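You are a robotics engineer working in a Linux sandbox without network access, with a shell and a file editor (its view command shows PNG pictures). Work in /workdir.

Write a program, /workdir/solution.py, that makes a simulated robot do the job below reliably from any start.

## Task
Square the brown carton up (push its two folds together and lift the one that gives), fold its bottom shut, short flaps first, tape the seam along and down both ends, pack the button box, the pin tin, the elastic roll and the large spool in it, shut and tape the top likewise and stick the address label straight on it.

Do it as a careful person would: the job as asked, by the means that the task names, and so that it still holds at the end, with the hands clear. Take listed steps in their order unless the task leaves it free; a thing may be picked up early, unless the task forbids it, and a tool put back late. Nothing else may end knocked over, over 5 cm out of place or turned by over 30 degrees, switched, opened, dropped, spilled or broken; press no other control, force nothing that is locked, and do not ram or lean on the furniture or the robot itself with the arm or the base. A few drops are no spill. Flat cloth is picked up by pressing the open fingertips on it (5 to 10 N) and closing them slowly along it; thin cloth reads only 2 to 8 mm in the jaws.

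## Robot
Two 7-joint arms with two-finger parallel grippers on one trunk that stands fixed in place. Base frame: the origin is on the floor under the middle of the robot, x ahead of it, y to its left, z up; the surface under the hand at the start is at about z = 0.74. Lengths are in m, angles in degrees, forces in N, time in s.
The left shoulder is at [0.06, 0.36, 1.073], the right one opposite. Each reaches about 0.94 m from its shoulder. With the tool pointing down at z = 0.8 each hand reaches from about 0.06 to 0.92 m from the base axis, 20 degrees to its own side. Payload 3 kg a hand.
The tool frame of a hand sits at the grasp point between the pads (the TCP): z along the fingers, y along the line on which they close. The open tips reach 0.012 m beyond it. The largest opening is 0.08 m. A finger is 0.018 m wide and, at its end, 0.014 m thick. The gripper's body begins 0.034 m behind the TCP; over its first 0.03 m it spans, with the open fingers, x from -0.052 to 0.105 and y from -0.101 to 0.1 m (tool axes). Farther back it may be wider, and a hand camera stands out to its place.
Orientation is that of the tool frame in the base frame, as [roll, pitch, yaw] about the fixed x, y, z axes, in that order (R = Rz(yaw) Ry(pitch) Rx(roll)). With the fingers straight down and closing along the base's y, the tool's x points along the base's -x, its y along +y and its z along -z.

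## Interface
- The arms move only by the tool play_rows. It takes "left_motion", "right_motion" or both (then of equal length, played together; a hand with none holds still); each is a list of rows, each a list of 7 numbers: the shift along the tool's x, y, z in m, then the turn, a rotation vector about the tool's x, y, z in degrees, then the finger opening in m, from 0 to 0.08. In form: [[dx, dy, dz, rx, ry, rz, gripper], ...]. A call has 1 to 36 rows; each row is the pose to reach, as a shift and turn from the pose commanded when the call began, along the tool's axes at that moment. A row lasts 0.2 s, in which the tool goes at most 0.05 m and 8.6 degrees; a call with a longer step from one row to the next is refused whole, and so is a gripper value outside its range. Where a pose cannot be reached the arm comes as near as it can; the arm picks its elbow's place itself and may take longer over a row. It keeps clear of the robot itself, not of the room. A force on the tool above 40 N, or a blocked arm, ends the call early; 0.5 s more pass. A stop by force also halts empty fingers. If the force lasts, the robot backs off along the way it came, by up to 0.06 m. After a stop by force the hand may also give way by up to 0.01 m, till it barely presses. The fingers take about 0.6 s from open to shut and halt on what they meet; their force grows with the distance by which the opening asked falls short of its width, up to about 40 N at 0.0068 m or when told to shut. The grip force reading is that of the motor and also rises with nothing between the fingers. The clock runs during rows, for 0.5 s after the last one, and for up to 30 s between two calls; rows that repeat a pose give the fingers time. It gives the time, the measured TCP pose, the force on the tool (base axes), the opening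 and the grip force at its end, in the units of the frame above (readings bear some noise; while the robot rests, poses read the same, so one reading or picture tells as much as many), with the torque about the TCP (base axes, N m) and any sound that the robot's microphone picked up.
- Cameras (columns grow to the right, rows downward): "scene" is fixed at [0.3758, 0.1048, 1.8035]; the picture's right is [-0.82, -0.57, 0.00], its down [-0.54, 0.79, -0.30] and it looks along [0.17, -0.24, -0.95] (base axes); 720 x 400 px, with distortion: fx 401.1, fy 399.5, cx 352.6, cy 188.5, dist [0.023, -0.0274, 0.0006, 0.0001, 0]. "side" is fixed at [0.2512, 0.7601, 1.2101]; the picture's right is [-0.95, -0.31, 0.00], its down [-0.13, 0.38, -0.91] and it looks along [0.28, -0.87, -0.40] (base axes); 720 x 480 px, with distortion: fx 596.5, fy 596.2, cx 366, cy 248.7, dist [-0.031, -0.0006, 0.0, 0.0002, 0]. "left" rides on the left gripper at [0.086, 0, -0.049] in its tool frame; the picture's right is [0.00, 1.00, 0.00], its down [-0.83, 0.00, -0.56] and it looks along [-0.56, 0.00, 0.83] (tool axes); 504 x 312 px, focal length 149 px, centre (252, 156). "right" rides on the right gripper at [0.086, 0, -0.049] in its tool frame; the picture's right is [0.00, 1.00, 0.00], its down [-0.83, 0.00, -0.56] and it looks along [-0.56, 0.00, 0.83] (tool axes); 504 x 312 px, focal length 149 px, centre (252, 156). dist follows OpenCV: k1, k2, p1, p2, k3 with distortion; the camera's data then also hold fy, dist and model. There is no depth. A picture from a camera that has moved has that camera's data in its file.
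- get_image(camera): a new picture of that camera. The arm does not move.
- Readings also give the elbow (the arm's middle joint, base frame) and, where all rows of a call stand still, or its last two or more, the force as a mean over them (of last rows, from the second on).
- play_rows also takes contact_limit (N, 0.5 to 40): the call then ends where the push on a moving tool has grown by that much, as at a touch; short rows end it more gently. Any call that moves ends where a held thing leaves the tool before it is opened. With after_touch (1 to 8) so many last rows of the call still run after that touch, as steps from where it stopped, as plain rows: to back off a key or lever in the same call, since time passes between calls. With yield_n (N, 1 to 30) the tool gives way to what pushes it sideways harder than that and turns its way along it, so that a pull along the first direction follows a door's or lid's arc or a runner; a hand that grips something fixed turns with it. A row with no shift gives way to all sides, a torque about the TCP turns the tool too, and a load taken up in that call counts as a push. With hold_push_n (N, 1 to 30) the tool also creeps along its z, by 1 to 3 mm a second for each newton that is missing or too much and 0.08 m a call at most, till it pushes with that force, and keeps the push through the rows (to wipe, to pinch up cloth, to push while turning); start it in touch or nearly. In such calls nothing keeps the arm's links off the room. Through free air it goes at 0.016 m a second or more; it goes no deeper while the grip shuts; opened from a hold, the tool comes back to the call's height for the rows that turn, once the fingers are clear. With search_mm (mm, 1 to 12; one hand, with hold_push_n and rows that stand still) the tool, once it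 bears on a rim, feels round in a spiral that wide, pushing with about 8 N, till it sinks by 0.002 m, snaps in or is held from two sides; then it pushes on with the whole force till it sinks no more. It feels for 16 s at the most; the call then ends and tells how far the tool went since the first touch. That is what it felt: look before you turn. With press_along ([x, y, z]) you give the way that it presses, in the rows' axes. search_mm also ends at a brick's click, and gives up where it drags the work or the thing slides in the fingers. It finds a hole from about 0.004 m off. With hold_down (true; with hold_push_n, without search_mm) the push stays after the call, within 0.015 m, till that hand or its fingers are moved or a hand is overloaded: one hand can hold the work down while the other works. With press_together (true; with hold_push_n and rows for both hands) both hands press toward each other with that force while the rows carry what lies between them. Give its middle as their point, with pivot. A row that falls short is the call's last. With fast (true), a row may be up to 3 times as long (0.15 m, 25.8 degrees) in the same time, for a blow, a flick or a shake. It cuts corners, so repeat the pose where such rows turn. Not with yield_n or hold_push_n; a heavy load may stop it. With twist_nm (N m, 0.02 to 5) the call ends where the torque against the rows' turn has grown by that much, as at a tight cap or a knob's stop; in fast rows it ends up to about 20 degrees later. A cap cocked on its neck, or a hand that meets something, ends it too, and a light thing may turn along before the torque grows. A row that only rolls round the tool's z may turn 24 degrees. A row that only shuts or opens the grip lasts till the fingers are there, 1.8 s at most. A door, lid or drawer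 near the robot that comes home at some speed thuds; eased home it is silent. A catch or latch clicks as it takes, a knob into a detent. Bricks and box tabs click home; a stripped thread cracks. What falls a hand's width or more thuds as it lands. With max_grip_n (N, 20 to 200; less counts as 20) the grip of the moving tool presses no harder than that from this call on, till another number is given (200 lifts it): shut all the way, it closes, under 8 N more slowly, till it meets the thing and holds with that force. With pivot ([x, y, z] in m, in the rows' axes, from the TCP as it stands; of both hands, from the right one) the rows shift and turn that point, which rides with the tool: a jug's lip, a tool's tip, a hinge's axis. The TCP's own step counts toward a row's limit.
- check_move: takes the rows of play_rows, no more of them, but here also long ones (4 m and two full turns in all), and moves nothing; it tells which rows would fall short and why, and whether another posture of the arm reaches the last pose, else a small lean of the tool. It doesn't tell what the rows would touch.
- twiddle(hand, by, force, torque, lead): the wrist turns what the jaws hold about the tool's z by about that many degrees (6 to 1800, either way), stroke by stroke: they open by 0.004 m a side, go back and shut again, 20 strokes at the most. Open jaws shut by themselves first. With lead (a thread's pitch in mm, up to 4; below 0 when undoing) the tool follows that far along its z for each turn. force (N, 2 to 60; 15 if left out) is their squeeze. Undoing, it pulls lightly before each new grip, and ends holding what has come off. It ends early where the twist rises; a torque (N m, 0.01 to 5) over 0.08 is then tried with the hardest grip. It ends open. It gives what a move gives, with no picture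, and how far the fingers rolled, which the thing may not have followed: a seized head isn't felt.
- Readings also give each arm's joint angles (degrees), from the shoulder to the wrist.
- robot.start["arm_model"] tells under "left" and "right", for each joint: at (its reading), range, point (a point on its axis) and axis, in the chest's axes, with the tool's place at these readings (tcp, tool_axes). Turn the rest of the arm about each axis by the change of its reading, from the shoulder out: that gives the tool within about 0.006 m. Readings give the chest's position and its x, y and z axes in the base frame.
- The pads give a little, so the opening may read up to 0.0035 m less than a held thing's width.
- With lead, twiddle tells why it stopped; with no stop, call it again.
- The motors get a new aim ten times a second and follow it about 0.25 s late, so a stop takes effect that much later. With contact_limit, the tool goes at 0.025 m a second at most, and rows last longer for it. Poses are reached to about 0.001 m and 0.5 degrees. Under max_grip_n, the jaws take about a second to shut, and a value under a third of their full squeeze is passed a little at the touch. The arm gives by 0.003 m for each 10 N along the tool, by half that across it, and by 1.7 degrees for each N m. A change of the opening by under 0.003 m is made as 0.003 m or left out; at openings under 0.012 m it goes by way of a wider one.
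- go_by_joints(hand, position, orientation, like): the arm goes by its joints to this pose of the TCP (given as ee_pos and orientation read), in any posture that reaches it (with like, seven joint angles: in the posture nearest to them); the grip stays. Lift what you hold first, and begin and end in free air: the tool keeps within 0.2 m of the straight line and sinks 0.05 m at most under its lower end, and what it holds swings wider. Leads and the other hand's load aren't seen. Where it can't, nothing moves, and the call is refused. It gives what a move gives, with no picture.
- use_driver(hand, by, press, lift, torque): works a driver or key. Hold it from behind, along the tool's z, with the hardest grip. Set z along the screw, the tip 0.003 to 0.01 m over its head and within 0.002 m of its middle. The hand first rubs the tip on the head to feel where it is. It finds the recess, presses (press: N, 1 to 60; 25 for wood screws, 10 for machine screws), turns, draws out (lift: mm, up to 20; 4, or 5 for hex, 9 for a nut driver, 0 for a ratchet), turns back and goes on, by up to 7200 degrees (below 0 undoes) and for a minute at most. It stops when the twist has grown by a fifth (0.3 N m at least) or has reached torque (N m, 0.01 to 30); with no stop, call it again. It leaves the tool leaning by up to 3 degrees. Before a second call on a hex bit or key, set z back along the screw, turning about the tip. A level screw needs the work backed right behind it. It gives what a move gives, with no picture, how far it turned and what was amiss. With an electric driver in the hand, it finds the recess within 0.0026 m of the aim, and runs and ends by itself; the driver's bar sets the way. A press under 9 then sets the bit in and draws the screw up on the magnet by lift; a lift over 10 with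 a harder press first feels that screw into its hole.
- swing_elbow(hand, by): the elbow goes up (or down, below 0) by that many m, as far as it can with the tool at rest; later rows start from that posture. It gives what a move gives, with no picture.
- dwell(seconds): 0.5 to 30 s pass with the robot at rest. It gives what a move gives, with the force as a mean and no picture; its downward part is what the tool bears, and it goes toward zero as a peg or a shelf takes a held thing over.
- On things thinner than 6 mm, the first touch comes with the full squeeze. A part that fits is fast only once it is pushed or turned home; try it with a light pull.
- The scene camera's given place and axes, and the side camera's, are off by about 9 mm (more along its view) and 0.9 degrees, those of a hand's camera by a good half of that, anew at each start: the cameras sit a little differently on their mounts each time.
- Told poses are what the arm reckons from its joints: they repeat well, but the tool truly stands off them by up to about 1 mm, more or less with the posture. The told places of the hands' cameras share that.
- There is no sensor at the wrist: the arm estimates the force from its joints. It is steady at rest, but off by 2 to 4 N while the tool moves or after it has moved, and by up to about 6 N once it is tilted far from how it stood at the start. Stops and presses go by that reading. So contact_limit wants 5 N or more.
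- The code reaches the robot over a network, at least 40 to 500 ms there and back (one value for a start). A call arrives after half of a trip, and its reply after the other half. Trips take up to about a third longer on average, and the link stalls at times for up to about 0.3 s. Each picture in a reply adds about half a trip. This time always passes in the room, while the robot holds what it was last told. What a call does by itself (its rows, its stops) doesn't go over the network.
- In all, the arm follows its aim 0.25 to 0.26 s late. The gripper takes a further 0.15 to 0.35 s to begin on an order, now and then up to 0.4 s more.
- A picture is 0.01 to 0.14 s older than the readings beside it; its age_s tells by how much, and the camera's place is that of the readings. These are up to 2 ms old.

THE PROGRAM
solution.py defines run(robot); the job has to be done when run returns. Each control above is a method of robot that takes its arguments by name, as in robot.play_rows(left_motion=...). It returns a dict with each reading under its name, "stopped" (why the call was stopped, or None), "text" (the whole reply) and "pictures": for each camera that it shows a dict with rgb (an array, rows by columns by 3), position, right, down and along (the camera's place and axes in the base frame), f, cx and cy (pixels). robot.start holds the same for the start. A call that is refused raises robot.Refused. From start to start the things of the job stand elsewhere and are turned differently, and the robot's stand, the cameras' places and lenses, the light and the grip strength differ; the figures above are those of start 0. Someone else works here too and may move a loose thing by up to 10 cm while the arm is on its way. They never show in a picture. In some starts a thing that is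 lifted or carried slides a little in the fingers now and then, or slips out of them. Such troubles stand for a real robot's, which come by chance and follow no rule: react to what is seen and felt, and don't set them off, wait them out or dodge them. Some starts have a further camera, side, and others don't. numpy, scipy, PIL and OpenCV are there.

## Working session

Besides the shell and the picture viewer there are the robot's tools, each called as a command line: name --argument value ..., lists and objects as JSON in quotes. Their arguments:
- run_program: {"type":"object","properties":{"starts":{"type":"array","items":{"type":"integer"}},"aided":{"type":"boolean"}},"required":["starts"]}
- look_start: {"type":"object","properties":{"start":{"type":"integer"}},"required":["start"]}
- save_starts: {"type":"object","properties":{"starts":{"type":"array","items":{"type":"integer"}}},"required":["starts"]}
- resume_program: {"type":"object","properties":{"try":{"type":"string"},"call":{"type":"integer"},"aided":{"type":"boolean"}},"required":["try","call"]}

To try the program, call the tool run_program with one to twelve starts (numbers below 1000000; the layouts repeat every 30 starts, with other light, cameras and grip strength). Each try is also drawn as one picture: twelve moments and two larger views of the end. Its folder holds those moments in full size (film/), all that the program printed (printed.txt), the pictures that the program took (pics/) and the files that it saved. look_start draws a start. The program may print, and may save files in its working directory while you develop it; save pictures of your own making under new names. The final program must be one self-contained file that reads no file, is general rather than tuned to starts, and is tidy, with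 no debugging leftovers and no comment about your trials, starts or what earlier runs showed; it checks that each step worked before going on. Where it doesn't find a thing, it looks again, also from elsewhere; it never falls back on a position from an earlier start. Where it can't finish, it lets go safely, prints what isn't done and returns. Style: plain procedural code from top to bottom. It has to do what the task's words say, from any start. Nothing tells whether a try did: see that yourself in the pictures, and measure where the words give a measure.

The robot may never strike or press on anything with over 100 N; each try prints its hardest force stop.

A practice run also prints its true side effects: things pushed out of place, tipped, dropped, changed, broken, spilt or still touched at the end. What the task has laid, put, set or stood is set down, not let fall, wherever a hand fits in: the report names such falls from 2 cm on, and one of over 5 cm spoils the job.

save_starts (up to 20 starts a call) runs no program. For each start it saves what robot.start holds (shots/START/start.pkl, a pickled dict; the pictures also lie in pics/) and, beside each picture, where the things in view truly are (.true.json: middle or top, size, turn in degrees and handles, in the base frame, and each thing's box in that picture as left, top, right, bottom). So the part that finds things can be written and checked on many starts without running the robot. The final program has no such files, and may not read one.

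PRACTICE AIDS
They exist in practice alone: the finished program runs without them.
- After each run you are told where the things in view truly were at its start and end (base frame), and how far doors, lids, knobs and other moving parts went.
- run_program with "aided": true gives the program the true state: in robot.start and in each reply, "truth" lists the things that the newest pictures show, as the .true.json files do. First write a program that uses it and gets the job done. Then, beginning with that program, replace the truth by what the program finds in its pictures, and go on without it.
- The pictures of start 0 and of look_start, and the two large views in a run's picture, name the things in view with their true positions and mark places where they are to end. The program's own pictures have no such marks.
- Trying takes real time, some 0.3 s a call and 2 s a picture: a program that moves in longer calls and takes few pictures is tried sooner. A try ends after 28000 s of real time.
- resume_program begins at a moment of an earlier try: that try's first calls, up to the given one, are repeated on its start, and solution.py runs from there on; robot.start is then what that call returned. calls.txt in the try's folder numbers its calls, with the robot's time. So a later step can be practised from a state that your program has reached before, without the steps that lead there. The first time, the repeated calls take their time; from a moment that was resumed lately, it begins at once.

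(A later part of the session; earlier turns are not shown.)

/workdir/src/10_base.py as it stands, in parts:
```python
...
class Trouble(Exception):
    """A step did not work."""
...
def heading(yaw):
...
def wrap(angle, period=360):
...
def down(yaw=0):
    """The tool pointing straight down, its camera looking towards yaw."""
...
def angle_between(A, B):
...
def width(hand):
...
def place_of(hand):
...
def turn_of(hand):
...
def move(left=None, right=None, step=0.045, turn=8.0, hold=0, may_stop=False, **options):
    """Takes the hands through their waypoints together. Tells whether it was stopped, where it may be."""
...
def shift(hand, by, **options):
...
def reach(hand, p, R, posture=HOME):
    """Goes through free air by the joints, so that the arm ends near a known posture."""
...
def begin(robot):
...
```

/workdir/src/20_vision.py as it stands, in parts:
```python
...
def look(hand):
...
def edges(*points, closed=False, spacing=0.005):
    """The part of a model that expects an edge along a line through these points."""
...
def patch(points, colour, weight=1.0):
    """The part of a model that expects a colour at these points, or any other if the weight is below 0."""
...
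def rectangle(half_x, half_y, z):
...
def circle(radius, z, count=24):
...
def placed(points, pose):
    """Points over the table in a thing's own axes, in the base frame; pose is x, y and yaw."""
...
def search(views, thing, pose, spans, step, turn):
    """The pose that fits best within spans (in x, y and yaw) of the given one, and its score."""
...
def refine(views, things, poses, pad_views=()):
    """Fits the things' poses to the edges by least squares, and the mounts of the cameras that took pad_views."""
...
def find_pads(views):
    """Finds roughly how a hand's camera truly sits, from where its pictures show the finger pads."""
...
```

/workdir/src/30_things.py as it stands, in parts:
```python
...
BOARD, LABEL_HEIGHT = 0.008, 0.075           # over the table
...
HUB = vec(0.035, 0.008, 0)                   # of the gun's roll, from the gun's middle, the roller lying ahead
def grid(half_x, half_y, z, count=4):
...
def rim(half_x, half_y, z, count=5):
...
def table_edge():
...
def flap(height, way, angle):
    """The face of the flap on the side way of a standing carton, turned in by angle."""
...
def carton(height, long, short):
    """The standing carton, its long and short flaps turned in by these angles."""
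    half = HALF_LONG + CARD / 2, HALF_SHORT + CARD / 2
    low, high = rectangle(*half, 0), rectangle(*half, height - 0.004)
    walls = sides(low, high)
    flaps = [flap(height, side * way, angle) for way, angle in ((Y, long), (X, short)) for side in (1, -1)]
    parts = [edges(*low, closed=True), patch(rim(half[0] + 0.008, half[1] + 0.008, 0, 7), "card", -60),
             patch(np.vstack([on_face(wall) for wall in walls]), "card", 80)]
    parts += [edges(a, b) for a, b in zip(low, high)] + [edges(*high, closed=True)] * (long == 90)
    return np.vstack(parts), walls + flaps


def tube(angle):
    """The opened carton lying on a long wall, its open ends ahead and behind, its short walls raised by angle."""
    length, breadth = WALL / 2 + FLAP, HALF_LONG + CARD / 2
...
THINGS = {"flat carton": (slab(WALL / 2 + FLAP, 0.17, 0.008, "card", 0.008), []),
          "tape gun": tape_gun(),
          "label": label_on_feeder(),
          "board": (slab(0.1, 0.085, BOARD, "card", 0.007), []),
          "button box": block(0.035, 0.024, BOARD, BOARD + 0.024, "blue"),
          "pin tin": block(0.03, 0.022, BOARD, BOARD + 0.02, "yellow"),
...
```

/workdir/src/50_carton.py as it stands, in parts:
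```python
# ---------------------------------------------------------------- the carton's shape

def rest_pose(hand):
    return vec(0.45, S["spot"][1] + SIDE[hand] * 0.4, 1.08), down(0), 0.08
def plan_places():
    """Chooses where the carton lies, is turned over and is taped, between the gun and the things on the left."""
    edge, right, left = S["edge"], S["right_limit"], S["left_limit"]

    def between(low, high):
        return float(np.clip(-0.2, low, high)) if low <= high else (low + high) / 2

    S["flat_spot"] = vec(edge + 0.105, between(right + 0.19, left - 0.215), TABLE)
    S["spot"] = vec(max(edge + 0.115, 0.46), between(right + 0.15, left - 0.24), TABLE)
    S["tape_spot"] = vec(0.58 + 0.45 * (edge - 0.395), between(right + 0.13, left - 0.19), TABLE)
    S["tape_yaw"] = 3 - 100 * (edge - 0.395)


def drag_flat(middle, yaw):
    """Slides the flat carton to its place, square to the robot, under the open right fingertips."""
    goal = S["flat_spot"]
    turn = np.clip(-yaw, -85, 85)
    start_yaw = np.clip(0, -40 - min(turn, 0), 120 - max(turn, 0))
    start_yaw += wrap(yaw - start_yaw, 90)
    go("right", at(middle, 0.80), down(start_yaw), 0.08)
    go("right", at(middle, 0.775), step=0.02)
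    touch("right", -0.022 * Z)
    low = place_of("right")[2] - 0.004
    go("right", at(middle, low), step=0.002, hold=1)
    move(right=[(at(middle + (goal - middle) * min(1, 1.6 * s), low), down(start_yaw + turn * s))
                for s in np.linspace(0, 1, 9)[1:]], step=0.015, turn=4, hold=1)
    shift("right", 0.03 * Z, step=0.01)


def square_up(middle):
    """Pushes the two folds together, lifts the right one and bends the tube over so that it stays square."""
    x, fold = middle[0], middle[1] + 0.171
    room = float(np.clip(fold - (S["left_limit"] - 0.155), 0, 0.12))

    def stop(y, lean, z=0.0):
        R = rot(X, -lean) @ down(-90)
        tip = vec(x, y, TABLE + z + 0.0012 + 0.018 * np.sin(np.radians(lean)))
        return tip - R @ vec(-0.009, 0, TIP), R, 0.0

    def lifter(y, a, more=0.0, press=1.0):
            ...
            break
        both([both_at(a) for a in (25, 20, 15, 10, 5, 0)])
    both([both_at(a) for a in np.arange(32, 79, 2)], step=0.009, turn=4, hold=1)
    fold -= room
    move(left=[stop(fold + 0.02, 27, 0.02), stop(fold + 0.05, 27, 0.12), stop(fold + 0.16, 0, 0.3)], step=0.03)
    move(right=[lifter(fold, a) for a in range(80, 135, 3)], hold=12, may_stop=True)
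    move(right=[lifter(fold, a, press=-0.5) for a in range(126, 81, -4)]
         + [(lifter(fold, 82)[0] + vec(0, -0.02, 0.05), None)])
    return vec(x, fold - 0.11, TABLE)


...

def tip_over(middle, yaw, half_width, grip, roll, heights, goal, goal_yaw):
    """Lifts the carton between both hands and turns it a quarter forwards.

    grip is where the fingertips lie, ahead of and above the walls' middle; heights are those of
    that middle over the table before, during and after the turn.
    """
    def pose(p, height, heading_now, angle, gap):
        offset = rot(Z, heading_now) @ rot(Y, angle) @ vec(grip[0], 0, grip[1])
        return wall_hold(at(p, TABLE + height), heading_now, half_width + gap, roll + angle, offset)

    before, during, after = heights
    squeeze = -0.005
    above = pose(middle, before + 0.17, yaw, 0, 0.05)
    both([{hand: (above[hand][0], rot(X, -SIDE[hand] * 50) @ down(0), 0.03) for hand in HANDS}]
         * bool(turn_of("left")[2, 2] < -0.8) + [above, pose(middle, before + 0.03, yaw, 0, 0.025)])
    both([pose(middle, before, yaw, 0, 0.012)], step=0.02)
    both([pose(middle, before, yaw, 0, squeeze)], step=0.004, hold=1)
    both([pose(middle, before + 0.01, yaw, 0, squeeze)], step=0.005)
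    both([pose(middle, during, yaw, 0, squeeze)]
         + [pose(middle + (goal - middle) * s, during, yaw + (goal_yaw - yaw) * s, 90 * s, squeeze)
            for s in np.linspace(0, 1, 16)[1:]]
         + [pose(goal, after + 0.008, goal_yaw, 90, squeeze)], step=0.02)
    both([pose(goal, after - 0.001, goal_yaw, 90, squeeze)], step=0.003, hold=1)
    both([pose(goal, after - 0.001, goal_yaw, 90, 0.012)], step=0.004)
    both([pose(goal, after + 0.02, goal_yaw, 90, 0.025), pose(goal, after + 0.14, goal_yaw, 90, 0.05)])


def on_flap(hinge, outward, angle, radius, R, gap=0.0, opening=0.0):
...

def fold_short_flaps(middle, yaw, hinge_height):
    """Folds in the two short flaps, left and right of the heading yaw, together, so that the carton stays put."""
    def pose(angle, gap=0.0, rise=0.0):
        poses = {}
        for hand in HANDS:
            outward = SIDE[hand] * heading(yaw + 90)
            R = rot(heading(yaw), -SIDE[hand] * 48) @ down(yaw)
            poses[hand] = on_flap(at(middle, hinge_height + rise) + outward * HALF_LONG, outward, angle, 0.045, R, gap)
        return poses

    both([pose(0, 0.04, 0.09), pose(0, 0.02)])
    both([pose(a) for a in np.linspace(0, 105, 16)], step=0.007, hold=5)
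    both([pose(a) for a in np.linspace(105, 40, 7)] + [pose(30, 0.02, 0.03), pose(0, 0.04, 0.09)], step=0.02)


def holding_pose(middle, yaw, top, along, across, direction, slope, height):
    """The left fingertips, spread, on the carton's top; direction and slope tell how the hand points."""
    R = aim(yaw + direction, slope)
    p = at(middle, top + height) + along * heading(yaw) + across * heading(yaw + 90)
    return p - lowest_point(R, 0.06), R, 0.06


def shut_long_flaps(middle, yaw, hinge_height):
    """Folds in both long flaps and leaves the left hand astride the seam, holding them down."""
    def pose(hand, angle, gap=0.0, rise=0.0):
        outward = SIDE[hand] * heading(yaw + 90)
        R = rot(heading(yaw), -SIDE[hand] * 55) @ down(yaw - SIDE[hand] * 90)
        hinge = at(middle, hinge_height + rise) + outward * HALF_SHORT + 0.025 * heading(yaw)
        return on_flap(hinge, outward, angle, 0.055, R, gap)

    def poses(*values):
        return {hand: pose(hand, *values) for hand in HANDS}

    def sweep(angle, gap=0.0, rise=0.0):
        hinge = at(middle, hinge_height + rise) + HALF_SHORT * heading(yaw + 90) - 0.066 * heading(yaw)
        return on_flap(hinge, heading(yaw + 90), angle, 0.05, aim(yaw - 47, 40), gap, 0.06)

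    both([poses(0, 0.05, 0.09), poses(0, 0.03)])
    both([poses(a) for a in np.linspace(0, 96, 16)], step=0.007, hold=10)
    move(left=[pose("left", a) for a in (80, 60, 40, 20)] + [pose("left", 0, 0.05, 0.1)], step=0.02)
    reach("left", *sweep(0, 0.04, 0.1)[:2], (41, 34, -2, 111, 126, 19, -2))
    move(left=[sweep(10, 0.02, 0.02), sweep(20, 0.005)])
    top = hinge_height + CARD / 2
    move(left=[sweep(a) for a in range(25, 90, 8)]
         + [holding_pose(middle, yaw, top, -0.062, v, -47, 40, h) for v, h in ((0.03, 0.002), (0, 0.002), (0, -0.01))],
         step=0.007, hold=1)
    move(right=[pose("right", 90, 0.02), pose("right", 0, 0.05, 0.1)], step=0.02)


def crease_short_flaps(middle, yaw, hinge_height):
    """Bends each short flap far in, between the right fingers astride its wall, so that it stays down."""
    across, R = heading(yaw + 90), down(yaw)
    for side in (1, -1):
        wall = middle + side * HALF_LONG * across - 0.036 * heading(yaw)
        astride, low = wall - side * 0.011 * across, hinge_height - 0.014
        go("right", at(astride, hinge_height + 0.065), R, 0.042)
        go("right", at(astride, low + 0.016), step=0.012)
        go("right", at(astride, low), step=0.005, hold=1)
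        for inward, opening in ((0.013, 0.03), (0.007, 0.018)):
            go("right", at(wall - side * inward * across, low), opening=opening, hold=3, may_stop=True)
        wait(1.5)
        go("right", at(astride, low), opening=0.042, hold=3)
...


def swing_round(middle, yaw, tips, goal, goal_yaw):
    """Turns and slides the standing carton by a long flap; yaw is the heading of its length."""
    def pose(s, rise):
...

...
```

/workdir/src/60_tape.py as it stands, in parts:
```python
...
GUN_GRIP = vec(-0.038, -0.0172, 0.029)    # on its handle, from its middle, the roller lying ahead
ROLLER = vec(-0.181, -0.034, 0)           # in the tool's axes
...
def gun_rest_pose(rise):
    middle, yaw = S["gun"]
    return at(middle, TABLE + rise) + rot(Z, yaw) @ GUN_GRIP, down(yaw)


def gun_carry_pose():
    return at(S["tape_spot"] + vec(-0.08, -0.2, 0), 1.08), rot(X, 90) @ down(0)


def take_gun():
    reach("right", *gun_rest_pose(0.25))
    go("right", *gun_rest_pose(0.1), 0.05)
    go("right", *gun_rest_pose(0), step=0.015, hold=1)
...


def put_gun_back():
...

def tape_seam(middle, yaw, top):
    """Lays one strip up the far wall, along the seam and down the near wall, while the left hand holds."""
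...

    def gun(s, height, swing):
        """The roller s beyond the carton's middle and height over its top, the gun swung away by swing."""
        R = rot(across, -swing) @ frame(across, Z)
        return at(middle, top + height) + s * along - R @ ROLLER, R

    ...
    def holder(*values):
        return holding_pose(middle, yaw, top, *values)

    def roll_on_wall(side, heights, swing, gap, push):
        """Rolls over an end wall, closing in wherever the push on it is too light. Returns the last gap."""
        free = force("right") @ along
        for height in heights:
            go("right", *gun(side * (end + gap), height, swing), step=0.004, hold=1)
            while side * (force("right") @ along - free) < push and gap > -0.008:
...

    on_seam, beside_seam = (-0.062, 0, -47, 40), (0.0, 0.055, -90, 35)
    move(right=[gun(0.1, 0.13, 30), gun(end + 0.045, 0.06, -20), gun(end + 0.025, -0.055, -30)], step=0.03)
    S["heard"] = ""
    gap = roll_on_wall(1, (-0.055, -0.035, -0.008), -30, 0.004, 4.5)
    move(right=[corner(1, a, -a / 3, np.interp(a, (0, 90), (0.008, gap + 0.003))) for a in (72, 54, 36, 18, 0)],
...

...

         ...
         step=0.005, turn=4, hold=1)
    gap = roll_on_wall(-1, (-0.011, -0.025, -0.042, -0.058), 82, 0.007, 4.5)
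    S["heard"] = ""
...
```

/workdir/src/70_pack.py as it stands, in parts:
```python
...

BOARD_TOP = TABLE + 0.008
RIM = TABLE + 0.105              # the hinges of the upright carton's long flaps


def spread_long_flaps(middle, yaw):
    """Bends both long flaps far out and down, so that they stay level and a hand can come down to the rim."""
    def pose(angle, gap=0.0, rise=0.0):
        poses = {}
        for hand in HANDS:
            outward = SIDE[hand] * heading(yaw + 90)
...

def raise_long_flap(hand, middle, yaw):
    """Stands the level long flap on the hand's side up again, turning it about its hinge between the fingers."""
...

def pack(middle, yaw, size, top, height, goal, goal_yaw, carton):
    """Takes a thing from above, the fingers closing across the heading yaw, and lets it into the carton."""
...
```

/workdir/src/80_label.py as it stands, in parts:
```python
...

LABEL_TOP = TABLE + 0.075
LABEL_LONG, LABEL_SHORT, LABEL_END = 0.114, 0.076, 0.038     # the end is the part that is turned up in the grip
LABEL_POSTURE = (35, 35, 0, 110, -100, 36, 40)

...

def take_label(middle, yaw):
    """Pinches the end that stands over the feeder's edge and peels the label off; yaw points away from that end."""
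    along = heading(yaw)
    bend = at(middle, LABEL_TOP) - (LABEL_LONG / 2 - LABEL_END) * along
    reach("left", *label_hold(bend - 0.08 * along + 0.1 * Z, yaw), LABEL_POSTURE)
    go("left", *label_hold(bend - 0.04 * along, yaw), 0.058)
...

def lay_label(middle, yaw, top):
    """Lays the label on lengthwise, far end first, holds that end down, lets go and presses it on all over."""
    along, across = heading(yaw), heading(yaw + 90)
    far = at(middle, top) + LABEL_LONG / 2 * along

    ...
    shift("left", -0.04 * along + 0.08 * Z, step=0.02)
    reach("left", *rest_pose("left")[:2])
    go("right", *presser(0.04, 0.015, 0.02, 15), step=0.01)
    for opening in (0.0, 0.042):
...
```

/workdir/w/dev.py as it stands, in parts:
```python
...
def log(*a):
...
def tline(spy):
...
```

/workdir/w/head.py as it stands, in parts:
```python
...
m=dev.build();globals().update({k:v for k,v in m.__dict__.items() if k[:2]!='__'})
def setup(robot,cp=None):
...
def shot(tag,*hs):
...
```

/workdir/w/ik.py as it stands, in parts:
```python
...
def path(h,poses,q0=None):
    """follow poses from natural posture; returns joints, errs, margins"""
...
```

View /workdir/w/a.png

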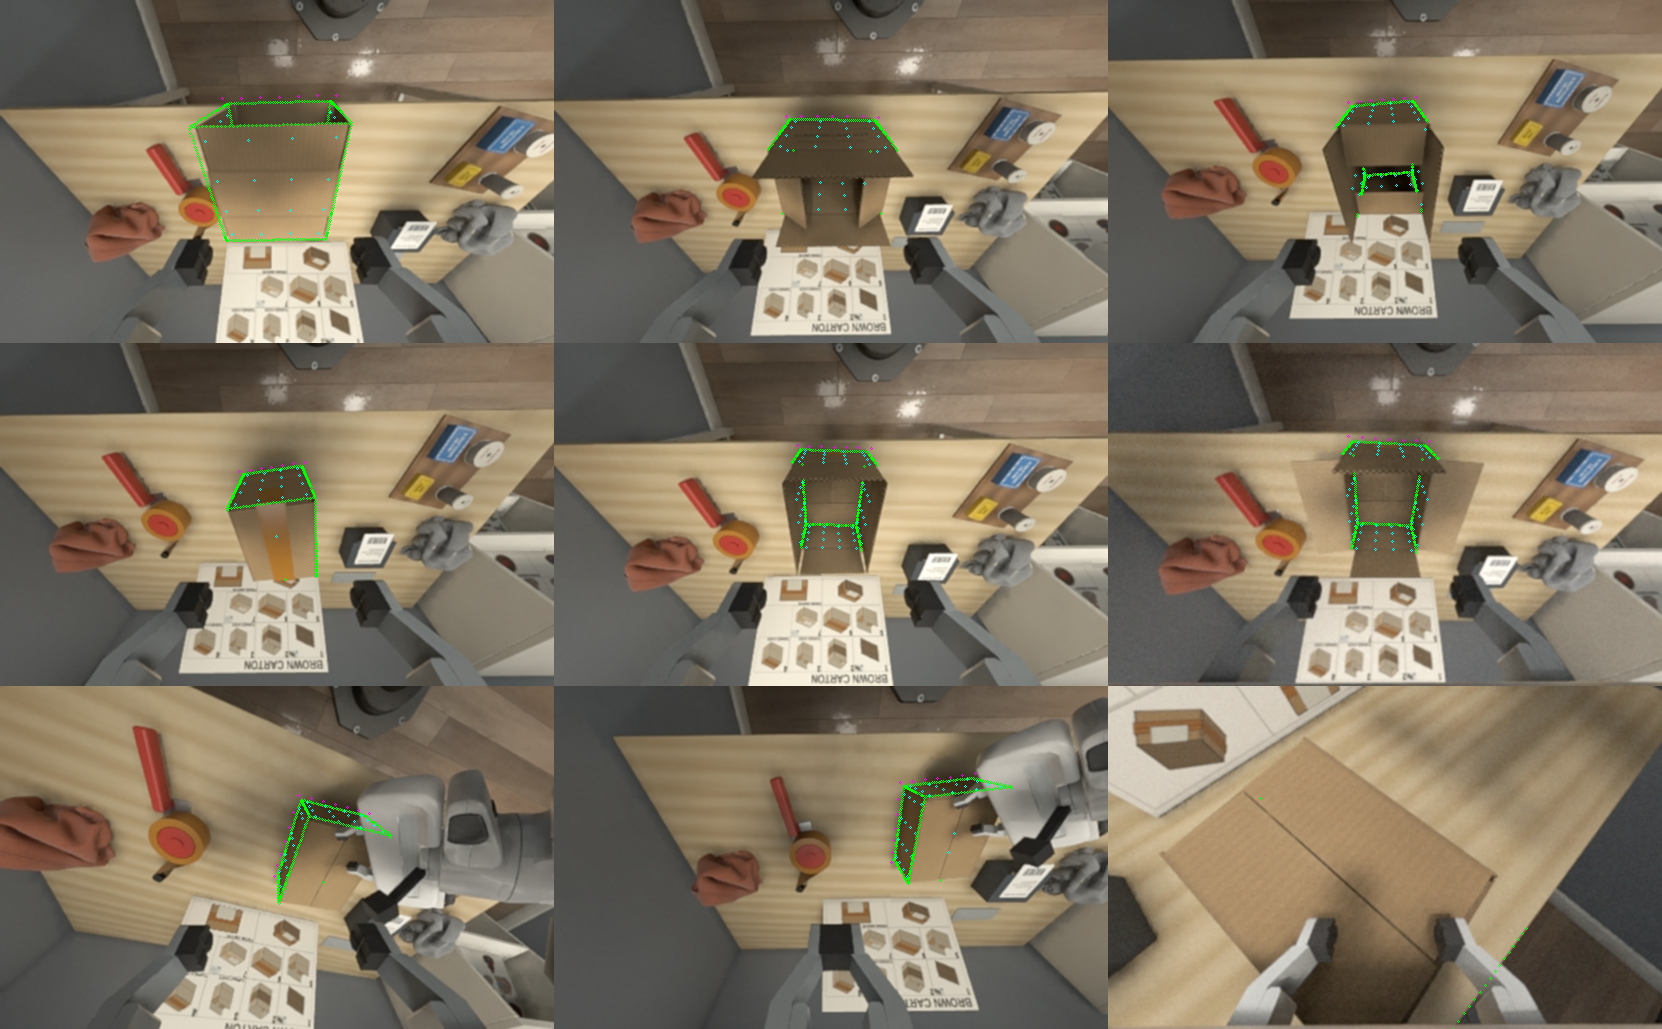

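```bash
cd /workdir; mkdir -p old; cp -r src old/src_a; python3 - <<'EOF'
s=open('src/30_things.py').read()
s=s.replace('''    parts += [edges(a, b) for a, b in zip(low, high)] + [edges(*high, closed=True)] * (long == 90)
    return''','''    parts += [edges(a, b) for a, b in zip(low, high)]
    if long == 90:
        top = height + CARD / 2
        parts += [edges(*rectangle(HALF_LONG, HALF_SHORT + 0.001, top), closed=True),
                  patch(grid(HALF_LONG - 0.008, HALF_SHORT - 0.008, top), "card", 40)]
    return''')
open('src/30_things.py','w').write(s)
EOF
cat > src/40_finding.py <<'EOF'
# ---------------------------------------------------------------- finding

ITEMS = ("button box", "pin tin", "elastic roll", "large spool")
GOOD = 0.35                      # a thing counts as found from this score on

# Where each thing is searched for at first: a pose, and the spans in x, y and yaw around it.
AREAS = {"flat carton": (vec(0.6, -0.2, 15), (0.22, 0.25, 90)), "tape gun": (vec(0.6, -0.5, 0), (0.22, 0.2, 60)),
         "label": (vec(0.7, 0.07, 0), (0.22, 0.22, 60)), "board": (vec(0.55, 0.12, 0), (0.2, 0.24, 90))}


def look_from(left, right):
    move(left=left, right=right)
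    return [look(hand) for hand in HANDS]


def overview(x, y):
    """Pictures from both hands, the cameras pointing straight down on either side of a place."""
    return look_from(*[(vec(x, y + 0.2 * side, 1.05), rot(Y, 33) @ down(0), 0.08) for side in (1, -1)])


def spans_of(name, distance, turn):
    return distance, distance, 0 if name in ("elastic roll", "large spool") else turn


def survey():
    """Finds the table's edge and all things, and with them how the hands' cameras truly sit."""
    views = look_from((vec(0.42, 0.15, 1.1), down(0)), (vec(0.42, -0.35, 1.1), down(0))) + overview(0.62, -0.1)
    for hand in HANDS:
        find_pads([view for view in views if view["hand"] == hand])
    S["edge"] = search(views, table_edge(), vec(0.4, -0.15, 0), (0.16, 0, 0), 0.002, 1)[0][0]
    elsewhere = [(0.55, 0.05), (0.7, -0.3)]
    for name, thing in THINGS.items():
        pose, spans = AREAS.get(name) or (S["board"], spans_of(name, 0.13, 90))
        S[name], score = find(views, thing, pose, spans)
        while score < GOOD and elsewhere:
            views += overview(*elsewhere.pop(0))
            S[name], score = find(views, thing, pose, spans)
        if score < GOOD:
            raise Trouble(f"the {name} is not to be seen")
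    views += look_from((at(S["board"], 0.98), down(-90)), gun_rest_pose(0.2))
    views += look_from((at(S["board"], 1.0), down(0)), (at(S["flat carton"] - 0.08 * Y, 0.98), down(90)))
    hub = edges(*circle(0.0355, 0.054), closed=True), []
    names = [name for name in THINGS if name != "tape gun"]
    poses = refine(views, [THINGS[name] for name in names] + [hub],
                   [S[name] for name in names] + [at(placed(HUB, S["tape gun"]), 0)], views[:2])
    S.update(zip(names, poses))
    S["carton"] = S["flat carton"]


def plan_places():
    """Chooses where the carton lies, is turned over and is taped, between the gun and the things on the left."""
    edge, right = S["edge"], placed(HUB, S["tape gun"])[1] + 0.055
    left = min(placed(rectangle(0.1, 0.085, 0), S["board"])[:, 1].min(),
               placed(rectangle(0.06, 0.059, 0) + 0.026 * X, S["label"])[:, 1].min())

    def between(low, high):
        return float(np.clip(-0.2, low, high)) if low <= high else (low + high) / 2

    S["left limit"] = left
    S["flat spot"] = vec(edge + 0.105, between(right + 0.19, left - 0.215), 0)
    S["spot"] = vec(max(edge + 0.115, 0.46), between(right + 0.15, left - 0.24), 0)
    S["tape spot"] = vec(0.58 + 0.45 * (edge - 0.395), between(right + 0.13, left - 0.19), 0)


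def rest_pose(hand):
    """Clear of the carton, with the camera turned to it."""
    x, y, _ = S["carton"]
    return vec(np.clip(x - 0.04, 0.42, 0.56), y + SIDE[hand] * 0.34, 1.08), rot(X, -SIDE[hand] * 20) @ down(0)


def rest(*hands):
    hands = [hand for hand in hands if np.linalg.norm(place_of(hand) - rest_pose(hand)[0]) > 0.04
             or angle_between(turn_of(hand), rest_pose(hand)[1]) > 5]
    if hands:
        move(**{hand: [(at(place_of(hand), max(place_of(hand)[2], 1.05)), None), (rest_pose(hand)[0], None, 0.08)]
                for hand in hands}, may_stop=True)
    for hand in hands:
        reach(hand, *rest_pose(hand))


def see_carton(thing, free=HANDS):
    """Updates the carton's pose from both cameras, the free hands standing back. Returns the views."""
    rest(*free)
    views = [look(hand) for hand in HANDS]
    pose, score = find(views, thing, S["carton"], (0.03, 0.03, 12))
    if score < GOOD:
        pose, score = find(views, thing, S["carton"], (0.16, 0.16, 60))
    if score < GOOD and free == HANDS:
        views = look_from(*[(place_of(hand) + vec(-0.08, -0.08 * SIDE[hand], 0.05), None) for hand in HANDS])
        pose, score = find(views, thing, S["carton"], (0.16, 0.16, 60))
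    if score < GOOD:
        raise Trouble("the carton does not look as it should")
    S["carton"] = pose
    return views


def close_in(hand, name, viewpoint):
    """Goes to the viewpoint over a thing, looks, and follows the thing until it lies where it was expected."""
    for _ in range(4):
        reach(hand, *viewpoint())
        view = look(hand)
        pose, score = find([view], THINGS[name], S[name], spans_of(name, 0.015, 10))
        if score < GOOD:
            shift(hand, 0.1 * Z)
            pose, score = find([view, look(hand)], THINGS[name], S[name], spans_of(name, 0.16, 90))
        if score >= GOOD:
            change, S[name] = pose - S[name], pose
            if np.hypot(*change[:2]) < 0.01 and abs(change[2]) < 4:
                return
    raise Trouble(f"the {name} is not to be seen")
EOF
python3 - <<'EOF'
s=open('/workdir/src/50_carton.py').read()
i=s.index('def drag_flat');s='# ---------------------------------------------------------------- the carton\'s shape\n\n'+s[i:]
def rep(a,b,n=1):
    global s
    assert s.count(a)>=1,a
    s=s.replace(a,b)
rep('''def drag_flat(middle, yaw):''','def drag_flat():')
rep('''    goal = S["flat_spot"]
''','''    middle, goal, yaw = S["carton"], S["flat spot"], S["carton"][2]
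''')
rep('''    shift("right", 0.03 * Z, step=0.01)
''','''    shift("right", 0.03 * Z, step=0.01)
    S["carton"] = goal
''')
rep('def square_up(middle):','def square_up():')
rep('x, fold = middle[0], middle[1] + 0.171','x, fold = S["carton"][0], S["carton"][1] + 0.171')
rep('S["left_limit"]','S["left limit"]')
rep('    return vec(x, fold - 0.11, TABLE)','    S["carton"] = vec(x, fold - 0.11, 0)')
rep('def tip_over(middle, yaw, half_width, grip, roll, heights, goal, goal_yaw):','def tip_over(half_width, grip, roll, heights):')
rep('''    before, during, after = heights
''','''    middle, yaw, goal, goal_yaw = S["carton"], S["carton"][2], S["spot"], 0
    before, during, after = heights
''')
rep('''pose(goal, after + 0.14, goal_yaw, 90, 0.05)])
''','''pose(goal, after + 0.14, goal_yaw, 90, 0.05)])
    S["carton"] = goal
''')
rep('''def fold_short_flaps(middle, yaw, hinge_height):
    """Folds in the two short flaps, left and right of the heading yaw, together, so that the carton stays put."""
''','''def fold_short_flaps(height):
    """Folds in the two short flaps, on the left and the right, together, so that the carton stays put."""
    middle, yaw, hinge_height = S["carton"], S["carton"][2] - 90, TABLE + height - 0.004

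''')
rep('''def holding_pose(middle, yaw, top, along, across, direction, slope, height):
    """The left fingertips, spread, on the carton's top; direction and slope tell how the hand points."""
    R = aim(yaw + direction, slope)
    p = at(middle, top + height) + along * heading(yaw) + across * heading(yaw + 90)
''','''def holding_pose(height, along, across, direction, slope, rise):
    """The left fingertips, spread, on the carton's top; direction and slope tell how the hand points."""
    R = aim(S["carton"][2] + direction, slope)
    p = placed(vec(along, across, height + CARD / 2 + rise), S["carton"])
''')
rep('''def shut_long_flaps(middle, yaw, hinge_height):
    """Folds in both long flaps and leaves the left hand astride the seam, holding them down."""
''','''def shut_long_flaps(height):
    """Folds in both long flaps and leaves the left hand astride the seam, holding them down."""
    middle, yaw, hinge_height = S["carton"], S["carton"][2], TABLE + height

''')
rep('''    top = hinge_height + CARD / 2
''','')
rep('holding_pose(middle, yaw, top, -0.062, v','holding_pose(height, -0.062, v')
rep('def crease_short_flaps(middle, yaw, hinge_height):','def crease_short_flaps(height):')
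rep('''    across, R = heading(yaw + 90), down(yaw)
''','''    middle, yaw, hinge_height = S["carton"], S["carton"][2] - 90, TABLE + height - 0.004
    across, R = heading(yaw + 90), down(yaw)
''')
i=s.index('def swing_round');s=s[:i]+'''def swing_round(height, goal):
    """Turns and slides the standing carton by a long flap."""
    def pose(share, rise):
        now = S["carton"] + (goal - S["carton"]) * share
        return placed(vec(0, HALF_SHORT, height + FLAP - 0.014 + rise), now), down(now[2])

    go("right", *pose(0, 0.06), 0.05)
    go("right", *pose(0, 0), step=0.02)
    go("right", opening=0.0, hold=4)
    if not 0.001 < width("right") < 0.008:
        raise Trouble("the long flap is not between the fingers")
    move(right=[pose(s, 0.001) for s in np.linspace(0, 1, 16)] + [pose(1, 0)], step=0.012, hold=2)
    go("right", opening=0.04, hold=3)
    go("right", *pose(1, 0.06))
    S["carton"] = goal
'''
open('/workdir/src/50_carton.py','w').write(s)

s=open('/workdir/src/60_tape.py').read()
rep('''    middle, yaw = S["gun"]
    return at(middle, TABLE + rise) + rot(Z, yaw) @ GUN_GRIP, down(yaw)''','''    return placed(GUN_GRIP + rise * Z, S["tape gun"]), down(S["tape gun"][2])''')
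rep('S["tape_spot"]','S["tape spot"]')
rep('''    reach("right", *gun_rest_pose(0.25))
''','''    close_in("right", "tape gun", lambda: gun_rest_pose(0.16))
''')
rep('def tape_seam(middle, yaw, top):','def tape_seam(height):')
rep('''    along, across = heading(yaw), heading(yaw + 90)
''','''    middle, yaw, top = S["carton"], S["carton"][2], TABLE + height + CARD / 2
    along, across = heading(yaw), heading(yaw + 90)
''')
rep('''    def gun(s, height, swing):
        """The roller s beyond the carton's middle and height over its top,''','''    def gun(s, rise, swing):
        """The roller s beyond the carton's middle and rise over its top,''')
rep('at(middle, top + height) + s * along - R @ ROLLER','at(middle, top + rise) + s * along - R @ ROLLER')
rep('holding_pose(middle, yaw, top, *values)','holding_pose(height, *values)')
rep('''def roll_on_wall(side, heights, swing''','def roll_on_wall(side, rises, swing')
rep('for height in heights:','for rise in rises:')
rep('(end + gap), height, swing)','(end + gap), rise, swing)')
rep('gun(end + 0.025, -0.055, -30)','gun(end + 0.025, -0.048, -30)')
rep('(-0.055, -0.035, -0.008)','(-0.048, -0.03, -0.008)')
rep('(-0.011, -0.025, -0.042, -0.058)','(-0.011, -0.024, -0.037, -0.049)')
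rep('-0.058','-0.049')
open('/workdir/src/60_tape.py','w').write(s)

s=open('/workdir/src/70_pack.py').read()
rep('''BOARD_TOP = TABLE + 0.008
RIM = TABLE + 0.105              # the hinges of the upright carton's long flaps
''','''RIM = TABLE + UPRIGHT

# Each item's width in the jaws, its height, how far off its middle it is gripped, and the grip's pose in the carton.
PACKING = {"button box": (0.048, 0.024, 0.021, vec(0.04, 0.012, 0)),
           "pin tin": (0.044, 0.02, 0.018, vec(-0.044, 0.014, -180)),
           "elastic roll": (0.054, 0.024, 0, vec(-0.001, -0.021, -45)),
           "large spool": (0.04, 0.056, 0, vec(-0.001, 0.029, -45))}
''')
rep('def spread_long_flaps(middle, yaw):','def spread_long_flaps():')
rep('''down to the rim."""
''','''down to the rim."""
    middle, yaw = S["carton"], S["carton"][2]

''')
rep('def raise_long_flap(hand, middle, yaw):','def raise_long_flap(hand):')
rep('''    outward = SIDE[hand] * heading(yaw + 90)
    hinge = at(middle, RIM) + outward * HALF_SHORT + 0.03 * heading(yaw)
''','''    hinge, yaw = placed(vec(0.03, SIDE[hand] * HALF_SHORT, UPRIGHT), S["carton"]), S["carton"][2]
''')
i=s.index('def pack(');s=s[:i]+'''def pack(name):
    """Takes an item from above and lets it into the carton, as low as the hand can go."""
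    size, height, offset, goal = PACKING[name]
    carry = RIM + 0.04 + height

    def over_item(z):
        yaw = wrap(S[name][2] + 45, 180) - 45 if offset else -45
        return at(S[name] - offset * heading(yaw), z), down(yaw)

    def over_carton(share, z, aside=0.0):
        return at(placed(at(goal * share, 0), S["carton"]) + aside * Y, z), down(S["carton"][2] + goal[2])

    go("left", opening=0.08)
    close_in("left", name, lambda: over_item(carry))
    grip = TABLE + BOARD + height + 0.002
    go("left", *over_item(grip + 0.05), min(size + 0.024, 0.08))
    go("left", *over_item(grip), step=0.012, hold=1)
    go("left", opening=0.0, hold=6, max_grip_n=20)
    if abs(width("left") - size) > 0.007:
        raise Trouble(f"the {name} is not between the fingers")
    shift("left", 0.02 * Z, step=0.006)
    move(left=[over_item(carry), over_carton(0.7, carry, 0.2), over_carton(0.7, carry)], step=0.025)
    move(left=[over_carton(0.7, 0.86), over_carton(1, 0.835)], step=0.012)
    shift("left", -0.03 * Z, step=0.003, contact_limit=7, may_stop=True)
    go("left", opening=size + 0.006, hold=4, max_grip_n=200)
    move(left=[over_carton(0.7, 0.86), over_carton(0.7, 0.9), over_carton(0.7, 0.95, 0.2)], step=0.025)
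'''
open('/workdir/src/70_pack.py','w').write(s)

s=open('/workdir/src/80_label.py').read()
rep('''LABEL_TOP = TABLE + 0.075
LABEL_LONG, LABEL_SHORT, LABEL_END = 0.114, 0.076, 0.038     # the end is the part that is turned up in the grip
''','''LABEL_END = 0.038                # the part of the label that is turned up in the grip
''')
rep('''def take_label(middle, yaw):
    """Pinches the end that stands over the feeder's edge and peels the label off; yaw points away from that end."""
    along = heading(yaw)
    bend = at(middle, LABEL_TOP) - (LABEL_LONG / 2 - LABEL_END) * along
''','''def take_label():
    """Pinches the end that stands over the feeder's edge and peels the label off."""
    close_in("left", "label", lambda: (placed(vec(-0.06, 0, 0.22), S["label"]), down(S["label"][2])))
    yaw, along = S["label"][2], heading(S["label"][2])
    bend = placed(vec(LABEL_END - LABEL_LONG / 2, 0, LABEL_HEIGHT), S["label"])
''')
rep('def lay_label(middle, yaw, top):','def lay_label():')
rep('''    along, across = heading(yaw), heading(yaw + 90)
''','''    middle, yaw, top = S["carton"], S["carton"][2], RIM + 0.0005
    along, across = heading(yaw), heading(yaw + 90)
''')
rep('''    reach("left", *rest_pose("left")[:2])
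''','''    rest("left")
''')
open('/workdir/src/80_label.py','w').write(s)
EOF
cat > src/90_run.py <<'EOF'
# ---------------------------------------------------------------- the job

def find_things():
    survey()
    plan_places()


def open_carton():
    for _ in range(4):
        off = S["carton"] - S["flat spot"]
        if np.hypot(*off[:2]) < 0.015 and abs(off[2]) < 2.5:
            break
        rest("left")
        drag_flat()
        see_carton(THINGS["flat carton"])
    else:
        raise Trouble("the flat carton does not slide to its place")
    square_up()
    see_carton(tube(85))


def turn_bottom_up():
    tip_over(HALF_LONG + CARD / 2, (-0.02, 0.042), -25, (0.0735, 0.155, 0.1205))
    S["carton"] = at(S["carton"], 90)
    see_carton(carton(BOTTOM_UP, 0, 0))


def fold_shut(height, taping_x):
    fold_short_flaps(height)
    see_carton(carton(height, 0, 50))
    crease_short_flaps(height)
    see_carton(carton(height, 0, 85))
    swing_round(height, at(S["tape spot"], (taping_x - S["tape spot"][0]) / 0.0036 - 3))
    see_carton(carton(height, 0, 85))
    shut_long_flaps(height)
    see_carton(carton(height, 90, 90), ("right",))


def tape_shut(height):
    take_gun()
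    tape_seam(height)
    put_gun_back()
    see_carton(carton(height, 90, 90))


def turn_upright():
    tip_over(HALF_SHORT + CARD / 2, (-0.02, 0.02), -25, (0.1205, 0.172, 0.104))
    tip_over(HALF_SHORT + CARD / 2, (-0.03, 0.02), -80, (0.104, 0.132, 0.0535))
    see_carton(carton(UPRIGHT, 0, 0))


def pack_all():
    spread_long_flaps()
    see_carton(carton(UPRIGHT, -87, 0))
    for name in ITEMS:
        pack(name)
    see_carton(carton(UPRIGHT, -87, 0))


def stand_flaps_up():
    for hand in HANDS:
        raise_long_flap(hand)
        rest(hand)
    see_carton(carton(UPRIGHT, 0, 0))
    swing_round(UPRIGHT, at(S["spot"], 90))
    see_carton(carton(UPRIGHT, 0, 0))


def stick_label():
    take_label()
    lay_label()
    see_carton(carton(UPRIGHT, 90, 90))


STEPS = (("finding the things", find_things),
         ("squaring the carton up", open_carton),
         ("turning it bottom up", turn_bottom_up),
         ("folding its bottom shut", lambda: fold_shut(BOTTOM_UP, 0.595)),
         ("taping its bottom", lambda: tape_shut(BOTTOM_UP)),
         ("turning it upright", turn_upright),
         ("packing", pack_all),
         ("standing its flaps up", stand_flaps_up),
         ("folding its top shut", lambda: fold_shut(UPRIGHT, 0.572)),
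         ("taping its top", lambda: tape_shut(UPRIGHT)),
         ("labelling", stick_label))


def run(robot):
    begin(robot)
    for done, (_, step) in enumerate(STEPS):
        try:
            step()
        except (Trouble, robot.Refused) as trouble:
            print(f"Stopped: {trouble}. Not done: {', '.join(name for name, _ in STEPS[done:])}.")
            return
EOF
cat > w/full.py <<'EOF'
"""dev wrapper: runs the steps with logging, checkpoints and vision errors against the truth"""
from head import *
import head,traceback,time,os
TN={'tape gun':'red tape gun','label':'address label','board':'notions board'}
def thing_truth(T,n):
    if n=='flat carton':
        t=T.get('brown carton')
        return t and vec(*(np.array(t['centre'])+0.07*heading(t['yaw']))[:2],t['yaw']+90)
    t=T.get(TN.get(n,n))
    return t and vec(*t['centre'][:2],t['yaw']+90*(n=='label'))
def carton_truth(T,near):
    t=T.get('brown carton')
    if not t: return None
    c=np.array(t['centre'])
    if c[2]<0.75:
        w=[x['now'] for n,x in T.items() if n.endswith('wall') and 'now' in x];a=min(min(x,180-x) for x in w) if w else 0
        return vec(*(c+0.072*np.cos(np.radians(a))*heading(t['yaw']))[:2],near[2]+wrap(t['yaw']+90-near[2],180))
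    d=heading(t['yaw']+90);return vec(*(c+d*0.072*np.sign((at(near,0)-at(c,0))@d))[:2],near[2]+wrap(t['yaw']-near[2],180))
def err(p,t):
    if t is None: return '?'
    d=p-t;return '%.1f,%.1f,%.1f°'%(d[0]*1e3,d[1]*1e3,wrap(d[2],180))
def hook(fix):
    f0=m.find;last={}
    def find(views,thing,pose,spans):
        t0=time.process_time();p,s=f0(views,thing,pose,spans);n=[k for k,v in m.THINGS.items() if v is thing]
        T=head.spy.truth;t=thing_truth(T,n[0]) if n else carton_truth(T,p)
        dev.log(f'   FIND {n[0] if n else "carton"} {np.round(p,3)} s={s:.2f} err={err(p,t)} span={spans[0]} cpu={time.process_time()-t0:.1f}',dev.tline(head.spy) if not n else '')
        if fix and t is not None and spans[0]<0.05:
            d=p-t;d[2]=wrap(d[2],180)*(spans[2]>0)
            if s<m.GOOD or np.hypot(*d[:2])>0.008 or abs(d[2])>4: print('FIXED',n,head.spy.n,round(s,2),err(p,t));return p-d,1
        return p,s
    m.find=find
def go_on(robot,cp=None,first=0,last=99,fix=True):
    spy=setup(robot,cp);hook(fix)
    for i,(name,step) in enumerate(m.STEPS):
        if not first<=i<=last: continue
        try: step()
        except (m.Trouble,robot.Refused) as e:
            print('TROUBLE in',name,'call',spy.n,':',str(e)[:200],[f'{f.name}:{f.lineno}' for f in traceback.extract_tb(e.__traceback__)][1:4]);shot('trouble',*HANDS);break
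        if i==0: dev.log('   SURVEY edge %.3f '%S['edge'],' | '.join(n+' '+err(S[n],thing_truth(spy.truth,n)) for n in m.THINGS),{k:S[k] for k in('flat spot','spot','tape spot')})
        pickle_cp(spy,i+1)
    print('cps',cps,'t=%.0f'%S['reply']['time'])
cps={}
def pickle_cp(spy,i):
    import pickle
    pickle.dump({k:v for k,v in S.items() if k!='robot'}|{'_truth':spy.truth,'_n':spy.n},open(f'cp_{i}.pkl','wb'));cps[i]=spy.n;dev.log('=== checkpoint',i,spy.n)
EOF
cat > solution.py <<'EOF'
import sys;sys.path.insert(0,'/workdir/w')
import full
def run(robot): full.go_on(robot)
EOF
cd w; python3 -c "import full"
```

```text
(no output)
```

run_program --starts '[0,17]' --aided true

```text
start 0: the program ran to its end; ended at 274 s after 122 calls; force stops 0; side effects: np carton front bottom is still touched; np gun is still touched; picture: runs/080_start0/film.png
truly, at the start (base frame, m): brown carton middle [0.58, -0.15, 0.742], turned -90.0 degrees; button box middle [0.453, 0.183, 0.76], turned -11.0 degrees; brown carton inside top [0.535, -0.15, 0.813], turned -90.0 degrees; pin tin middle [0.554, 0.158, 0.758], turned -19.0 degrees; elastic roll middle [0.474, 0.268, 0.76], turned -14.0 degrees; large spool middle [0.575, 0.244, 0.776], turned -14.0 degrees; address label middle [0.719, 0.07, 0.815], turned -90.0 degrees; notions board middle [0.514, 0.213, 0.744], turned -14.0 degrees; grey cardigan middle [0.745, 0.309, 0.768], its own corners (two of the hem, then the upper outer ends) [[0.753, 0.383, 0.743], [0.815, 0.23, 0.743], [0.744, 0.255, 0.745], [0.688, 0.311, 0.742]], the middle of its top edge [0.802, 0.337, 0.742], 16% lying open; brown carton back top flap middle [0.666, -0.29, 0.751], turned to 0.0 degrees (shut 90.0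, open 0.0); brown carton back wall middle [0.58, -0.29, 0.751], turned to 178.0 degrees (shut 90.0, open 0.0); brown carton back bottom flap middle [0.494, -0.29, 0.751], turned to 0.0 degrees (shut 90.0, open 0.0); label feeder middle [0.745, 0.07, 0.777], turned -90.0 degrees; brown carton front top flap middle [0.666, -0.15, 0.742], turned to 0.0 degrees (shut 90.0, open 0.0); brown carton left top flap middle [0.662, -0.12, 0.748], turned to 0.0 degrees (shut 90.0, open 0.0); brown carton left wall middle [0.58, -0.12, 0.748], turned to 2.0 degrees (shut 90.0, open 0.0)
truly, at the end (base frame, m): brown carton middle [0.576, -0.129, 0.861], turned 179.0 degrees; button box middle [0.453, 0.183, 0.76], turned -11.0 degrees; brown carton inside top [0.575, -0.201, 0.906], turned 179.0 degrees; pin tin middle [0.554, 0.158, 0.758], turned -19.0 degrees; elastic roll middle [0.474, 0.268, 0.76], turned -14.0 degrees; large spool middle [0.575, 0.244, 0.776], turned -14.0 degrees; address label middle [0.719, 0.07, 0.815], turned -90.0 degrees; brown carton front bottom flap middle [0.576, -0.165, 0.912], turned to 90.4 degrees (shut 90.0, open 0.0); red tape gun middle [0.348, -0.198, 1.02], turned -1.0 degrees; brown carton left bottom flap middle [0.641, -0.202, 0.908], turned to 90.5 degrees (shut 90.0, open 0.0); brown carton right bottom flap middle [0.509, -0.2, 0.908], turned to 90.5 degrees (shut 90.0, open 0.0); brown carton back bottom flap middle [0.573, -0.237, 0.912], turned to 90.3 degrees (shut 90.0, open 0.0); brown carton left wall middle [0.677, -0.203, 0.861], turned to 89.4 degrees (shut 90.0, open 0.0); brown carton right wall middle [0.473, -0.2, 0.861], turned to 89.4 degrees (shut 90.0, open 0.0); brown carton back wall middle [0.573, -0.273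, 0.861], turned to 90.6 degrees (shut 90.0, open 0.0); brown carton front top flap middle [0.576, -0.132, 0.775], turned to 4.5 degrees (shut 90.0, open 0.0)
truly, parts that move: brown carton back top flap turns from 90 (shut) to 0 (open) degrees: 0 at the start, 0 to 6.4 on the way, 6.4 at the end; brown carton back wall turns from 90 (shut) to 0 (open) degrees: 178 at the start, 45.1 to 178 on the way, 90.6 at the end; brown carton back bottom flap turns from 90 (shut) to 0 (open) degrees: 0 at the start, -0.7 to 90.4 on the way, 90.3 at the end; brown carton front top flap turns from 90 (shut) to 0 (open) degrees: 0 at the start, 0 to 4.5 on the way, 4.5 at the end; brown carton left top flap turns from 90 (shut) to 0 (open) degrees: 0 at the start, 0 to 0 on the way, 0 at the end; brown carton left wall turns from 90 (shut) to 0 (open) degrees: 2 at the start, 2 to 134.9 on the way, 89.4 at the end; brown carton front bottom flap turns from 90 (shut) to 0 (open) degrees: 0 at the start, 0 to 90.4 on the way, 90.4 at the end; brown carton left bottom flap turns from 90 (shut) to 0 (open) degrees: 0 at the start, 0 to 148.7 on the way, 90.5 at the end
TROUBLE in taping its bottom call 120 : a pose is out of reach ['<lambda>:1238', 'tape_shut:1200', 'tape_seam:1008']
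cps {1: 12, 2: 38, 3: 51, 4: 101} t=274

start 17: the program ran to its end; ended at 496 s after 215 calls; force stops 0; side effects: button box was let fall 2 cm into its place; pin tin was let fall 4 cm into its place; picture: runs/080_start17/film.png
truly, at the start (base frame, m): brown carton middle [0.6, -0.191, 0.742], turned -111.0 degrees; button box middle [0.505, 0.238, 0.76], turned -110.0 degrees; brown carton inside top [0.558, -0.175, 0.813], turned -111.0 degrees; pin tin middle [0.465, 0.142, 0.758], turned -118.0 degrees; elastic roll middle [0.587, 0.204, 0.76], turned -113.0 degrees; large spool middle [0.546, 0.108, 0.776], turned -113.0 degrees; address label middle [0.708, 0.047, 0.815], turned -108.0 degrees; brown carton back bottom flap middle [0.469, -0.291, 0.751], turned to 0.0 degrees (shut 90.0, open 0.0); brown carton back wall middle [0.549, -0.322, 0.751], turned to 178.0 degrees (shut 90.0, open 0.0); brown carton front bottom flap middle [0.519, -0.16, 0.742], turned to 0.0 degrees (shut 90.0, open 0.0); brown carton left bottom flap middle [0.533, -0.134, 0.748], turned to 0.0 degrees (shut 90.0, open 0.0); brown carton right bottom flap middle [0.461, -0.32, 0.744], turned to -0.0 degrees (shut 90.0, open 0.0); brown carton left wall middle [0.61, -0.163, 0.748], turned to 2.0 degrees (shut 90.0, open 0.0); grey cardigan middle [0.745, 0.309, 0.768], its own corners (two of the hem, then the upper outer ends) [[0.753, 0.383, 0.743], [0.815, 0.23, 0.743], [0.744, 0.255, 0.745], [0.688, 0.311, 0.742]], the middle of its top edge [0.802, 0.337, 0.742], 16% lying open; notions board middle [0.526, 0.173, 0.744], turned -113.0 degrees; brown carton back top flap middle [0.63, -0.353, 0.751], turned to 0.0 degrees (shut 90.0,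 open 0.0)
truly, at the end (base frame, m): brown carton middle [0.501, -0.202, 0.792], turned 1.0 degrees; button box middle [0.558, -0.262, 0.759], turned 1.0 degrees; brown carton inside top [0.502, -0.273, 0.748], turned 1.0 degrees; pin tin middle [0.445, -0.263, 0.757], turned -179.0 degrees; elastic roll middle [0.526, 0.226, 0.76], turned -108.0 degrees; large spool middle [0.546, 0.108, 0.776], turned -113.0 degrees; address label middle [0.708, 0.047, 0.815], turned -108.0 degrees; notions board middle [0.526, 0.173, 0.744], turned -113.0 degrees; grey cardigan middle [0.745, 0.309, 0.768], its own corners (two of the hem, then the upper outer ends) [[0.753, 0.383, 0.743], [0.815, 0.23, 0.743], [0.744, 0.255, 0.745], [0.688, 0.311, 0.742]], the middle of its top edge [0.802, 0.337, 0.742], 16% lying open; label feeder middle [0.733, 0.039, 0.777], turned -108.0 degrees; brown carton back top flap middle [0.505, -0.381, 0.844], turned to -88.4 degrees (shut 90.0, open 0.0); red tape gun middle [0.614, -0.543, 0.769], turned 14.0 degrees; small neck band middle [0.95, 0.098, 0.742], its own corners [[0.915, 0.018, 0.741], [0.981, 0.018, 0.741], [0.984, 0.019, 0.742], [0.918, 0.018, 0.743]], 56% lying open; brown carton front top flap middle [0.5, -0.166, 0.843], turned to -89.6 degrees (shut 90.0, open 0.0); brown carton back wall middle [0.505, -0.345, 0.792], turned to 90.9 degrees (shut 90.0, open 0.0); brown carton left top flap middle [0.401, -0.275, 0.875], turned to 0.1 degrees (shut 90.0, open 0.0)
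truly, parts that move: brown carton back bottom flap turns from 90 (shut) to 0 (open) degrees: 0 at the start, -0.9 to 90.4 on the way, 90 at the end; brown carton back wall turns from 90 (shut) to 0 (open) degrees: 178 at the start, 45 to 178 on the way, 90.9 at the end; brown carton front bottom flap turns from 90 (shut) to 0 (open) degrees: 0 at the start, -0.1 to 90.3 on the way, 90.2 at the end; brown carton left bottom flap turns from 90 (shut) to 0 (open) degrees: 0 at the start, 0 to 153 on the way, 89.9 at the end; brown carton right bottom flap turns from 90 (shut) to 0 (open) degrees: -0 at the start, -0 to 147.3 on the way, 89.9 at the end; brown carton left wall turns from 90 (shut) to 0 (open) degrees: 2 at the start, 2 to 135 on the way, 89.1 at the end; brown carton back top flap turns from 90 (shut) to 0 (open) degrees: 0 at the start, -151.8 to 7.5 on the way, -88.4 at the end; brown carton front top flap turns from 90 (shut) to 0 (open) degrees: 0 at the start, -153.9 to 3.9 on the way, -89.6 at the end
FIXED [] 111 0.29 -5.0,0.0,0.6°
TROUBLE in packing call 213 : the elastic roll is not between the fingers ['pack_all:1215', 'pack:1095']
cps {1: 12, 2: 48, 3: 61, 4: 111, 5: 152, 6: 173} t=495
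```

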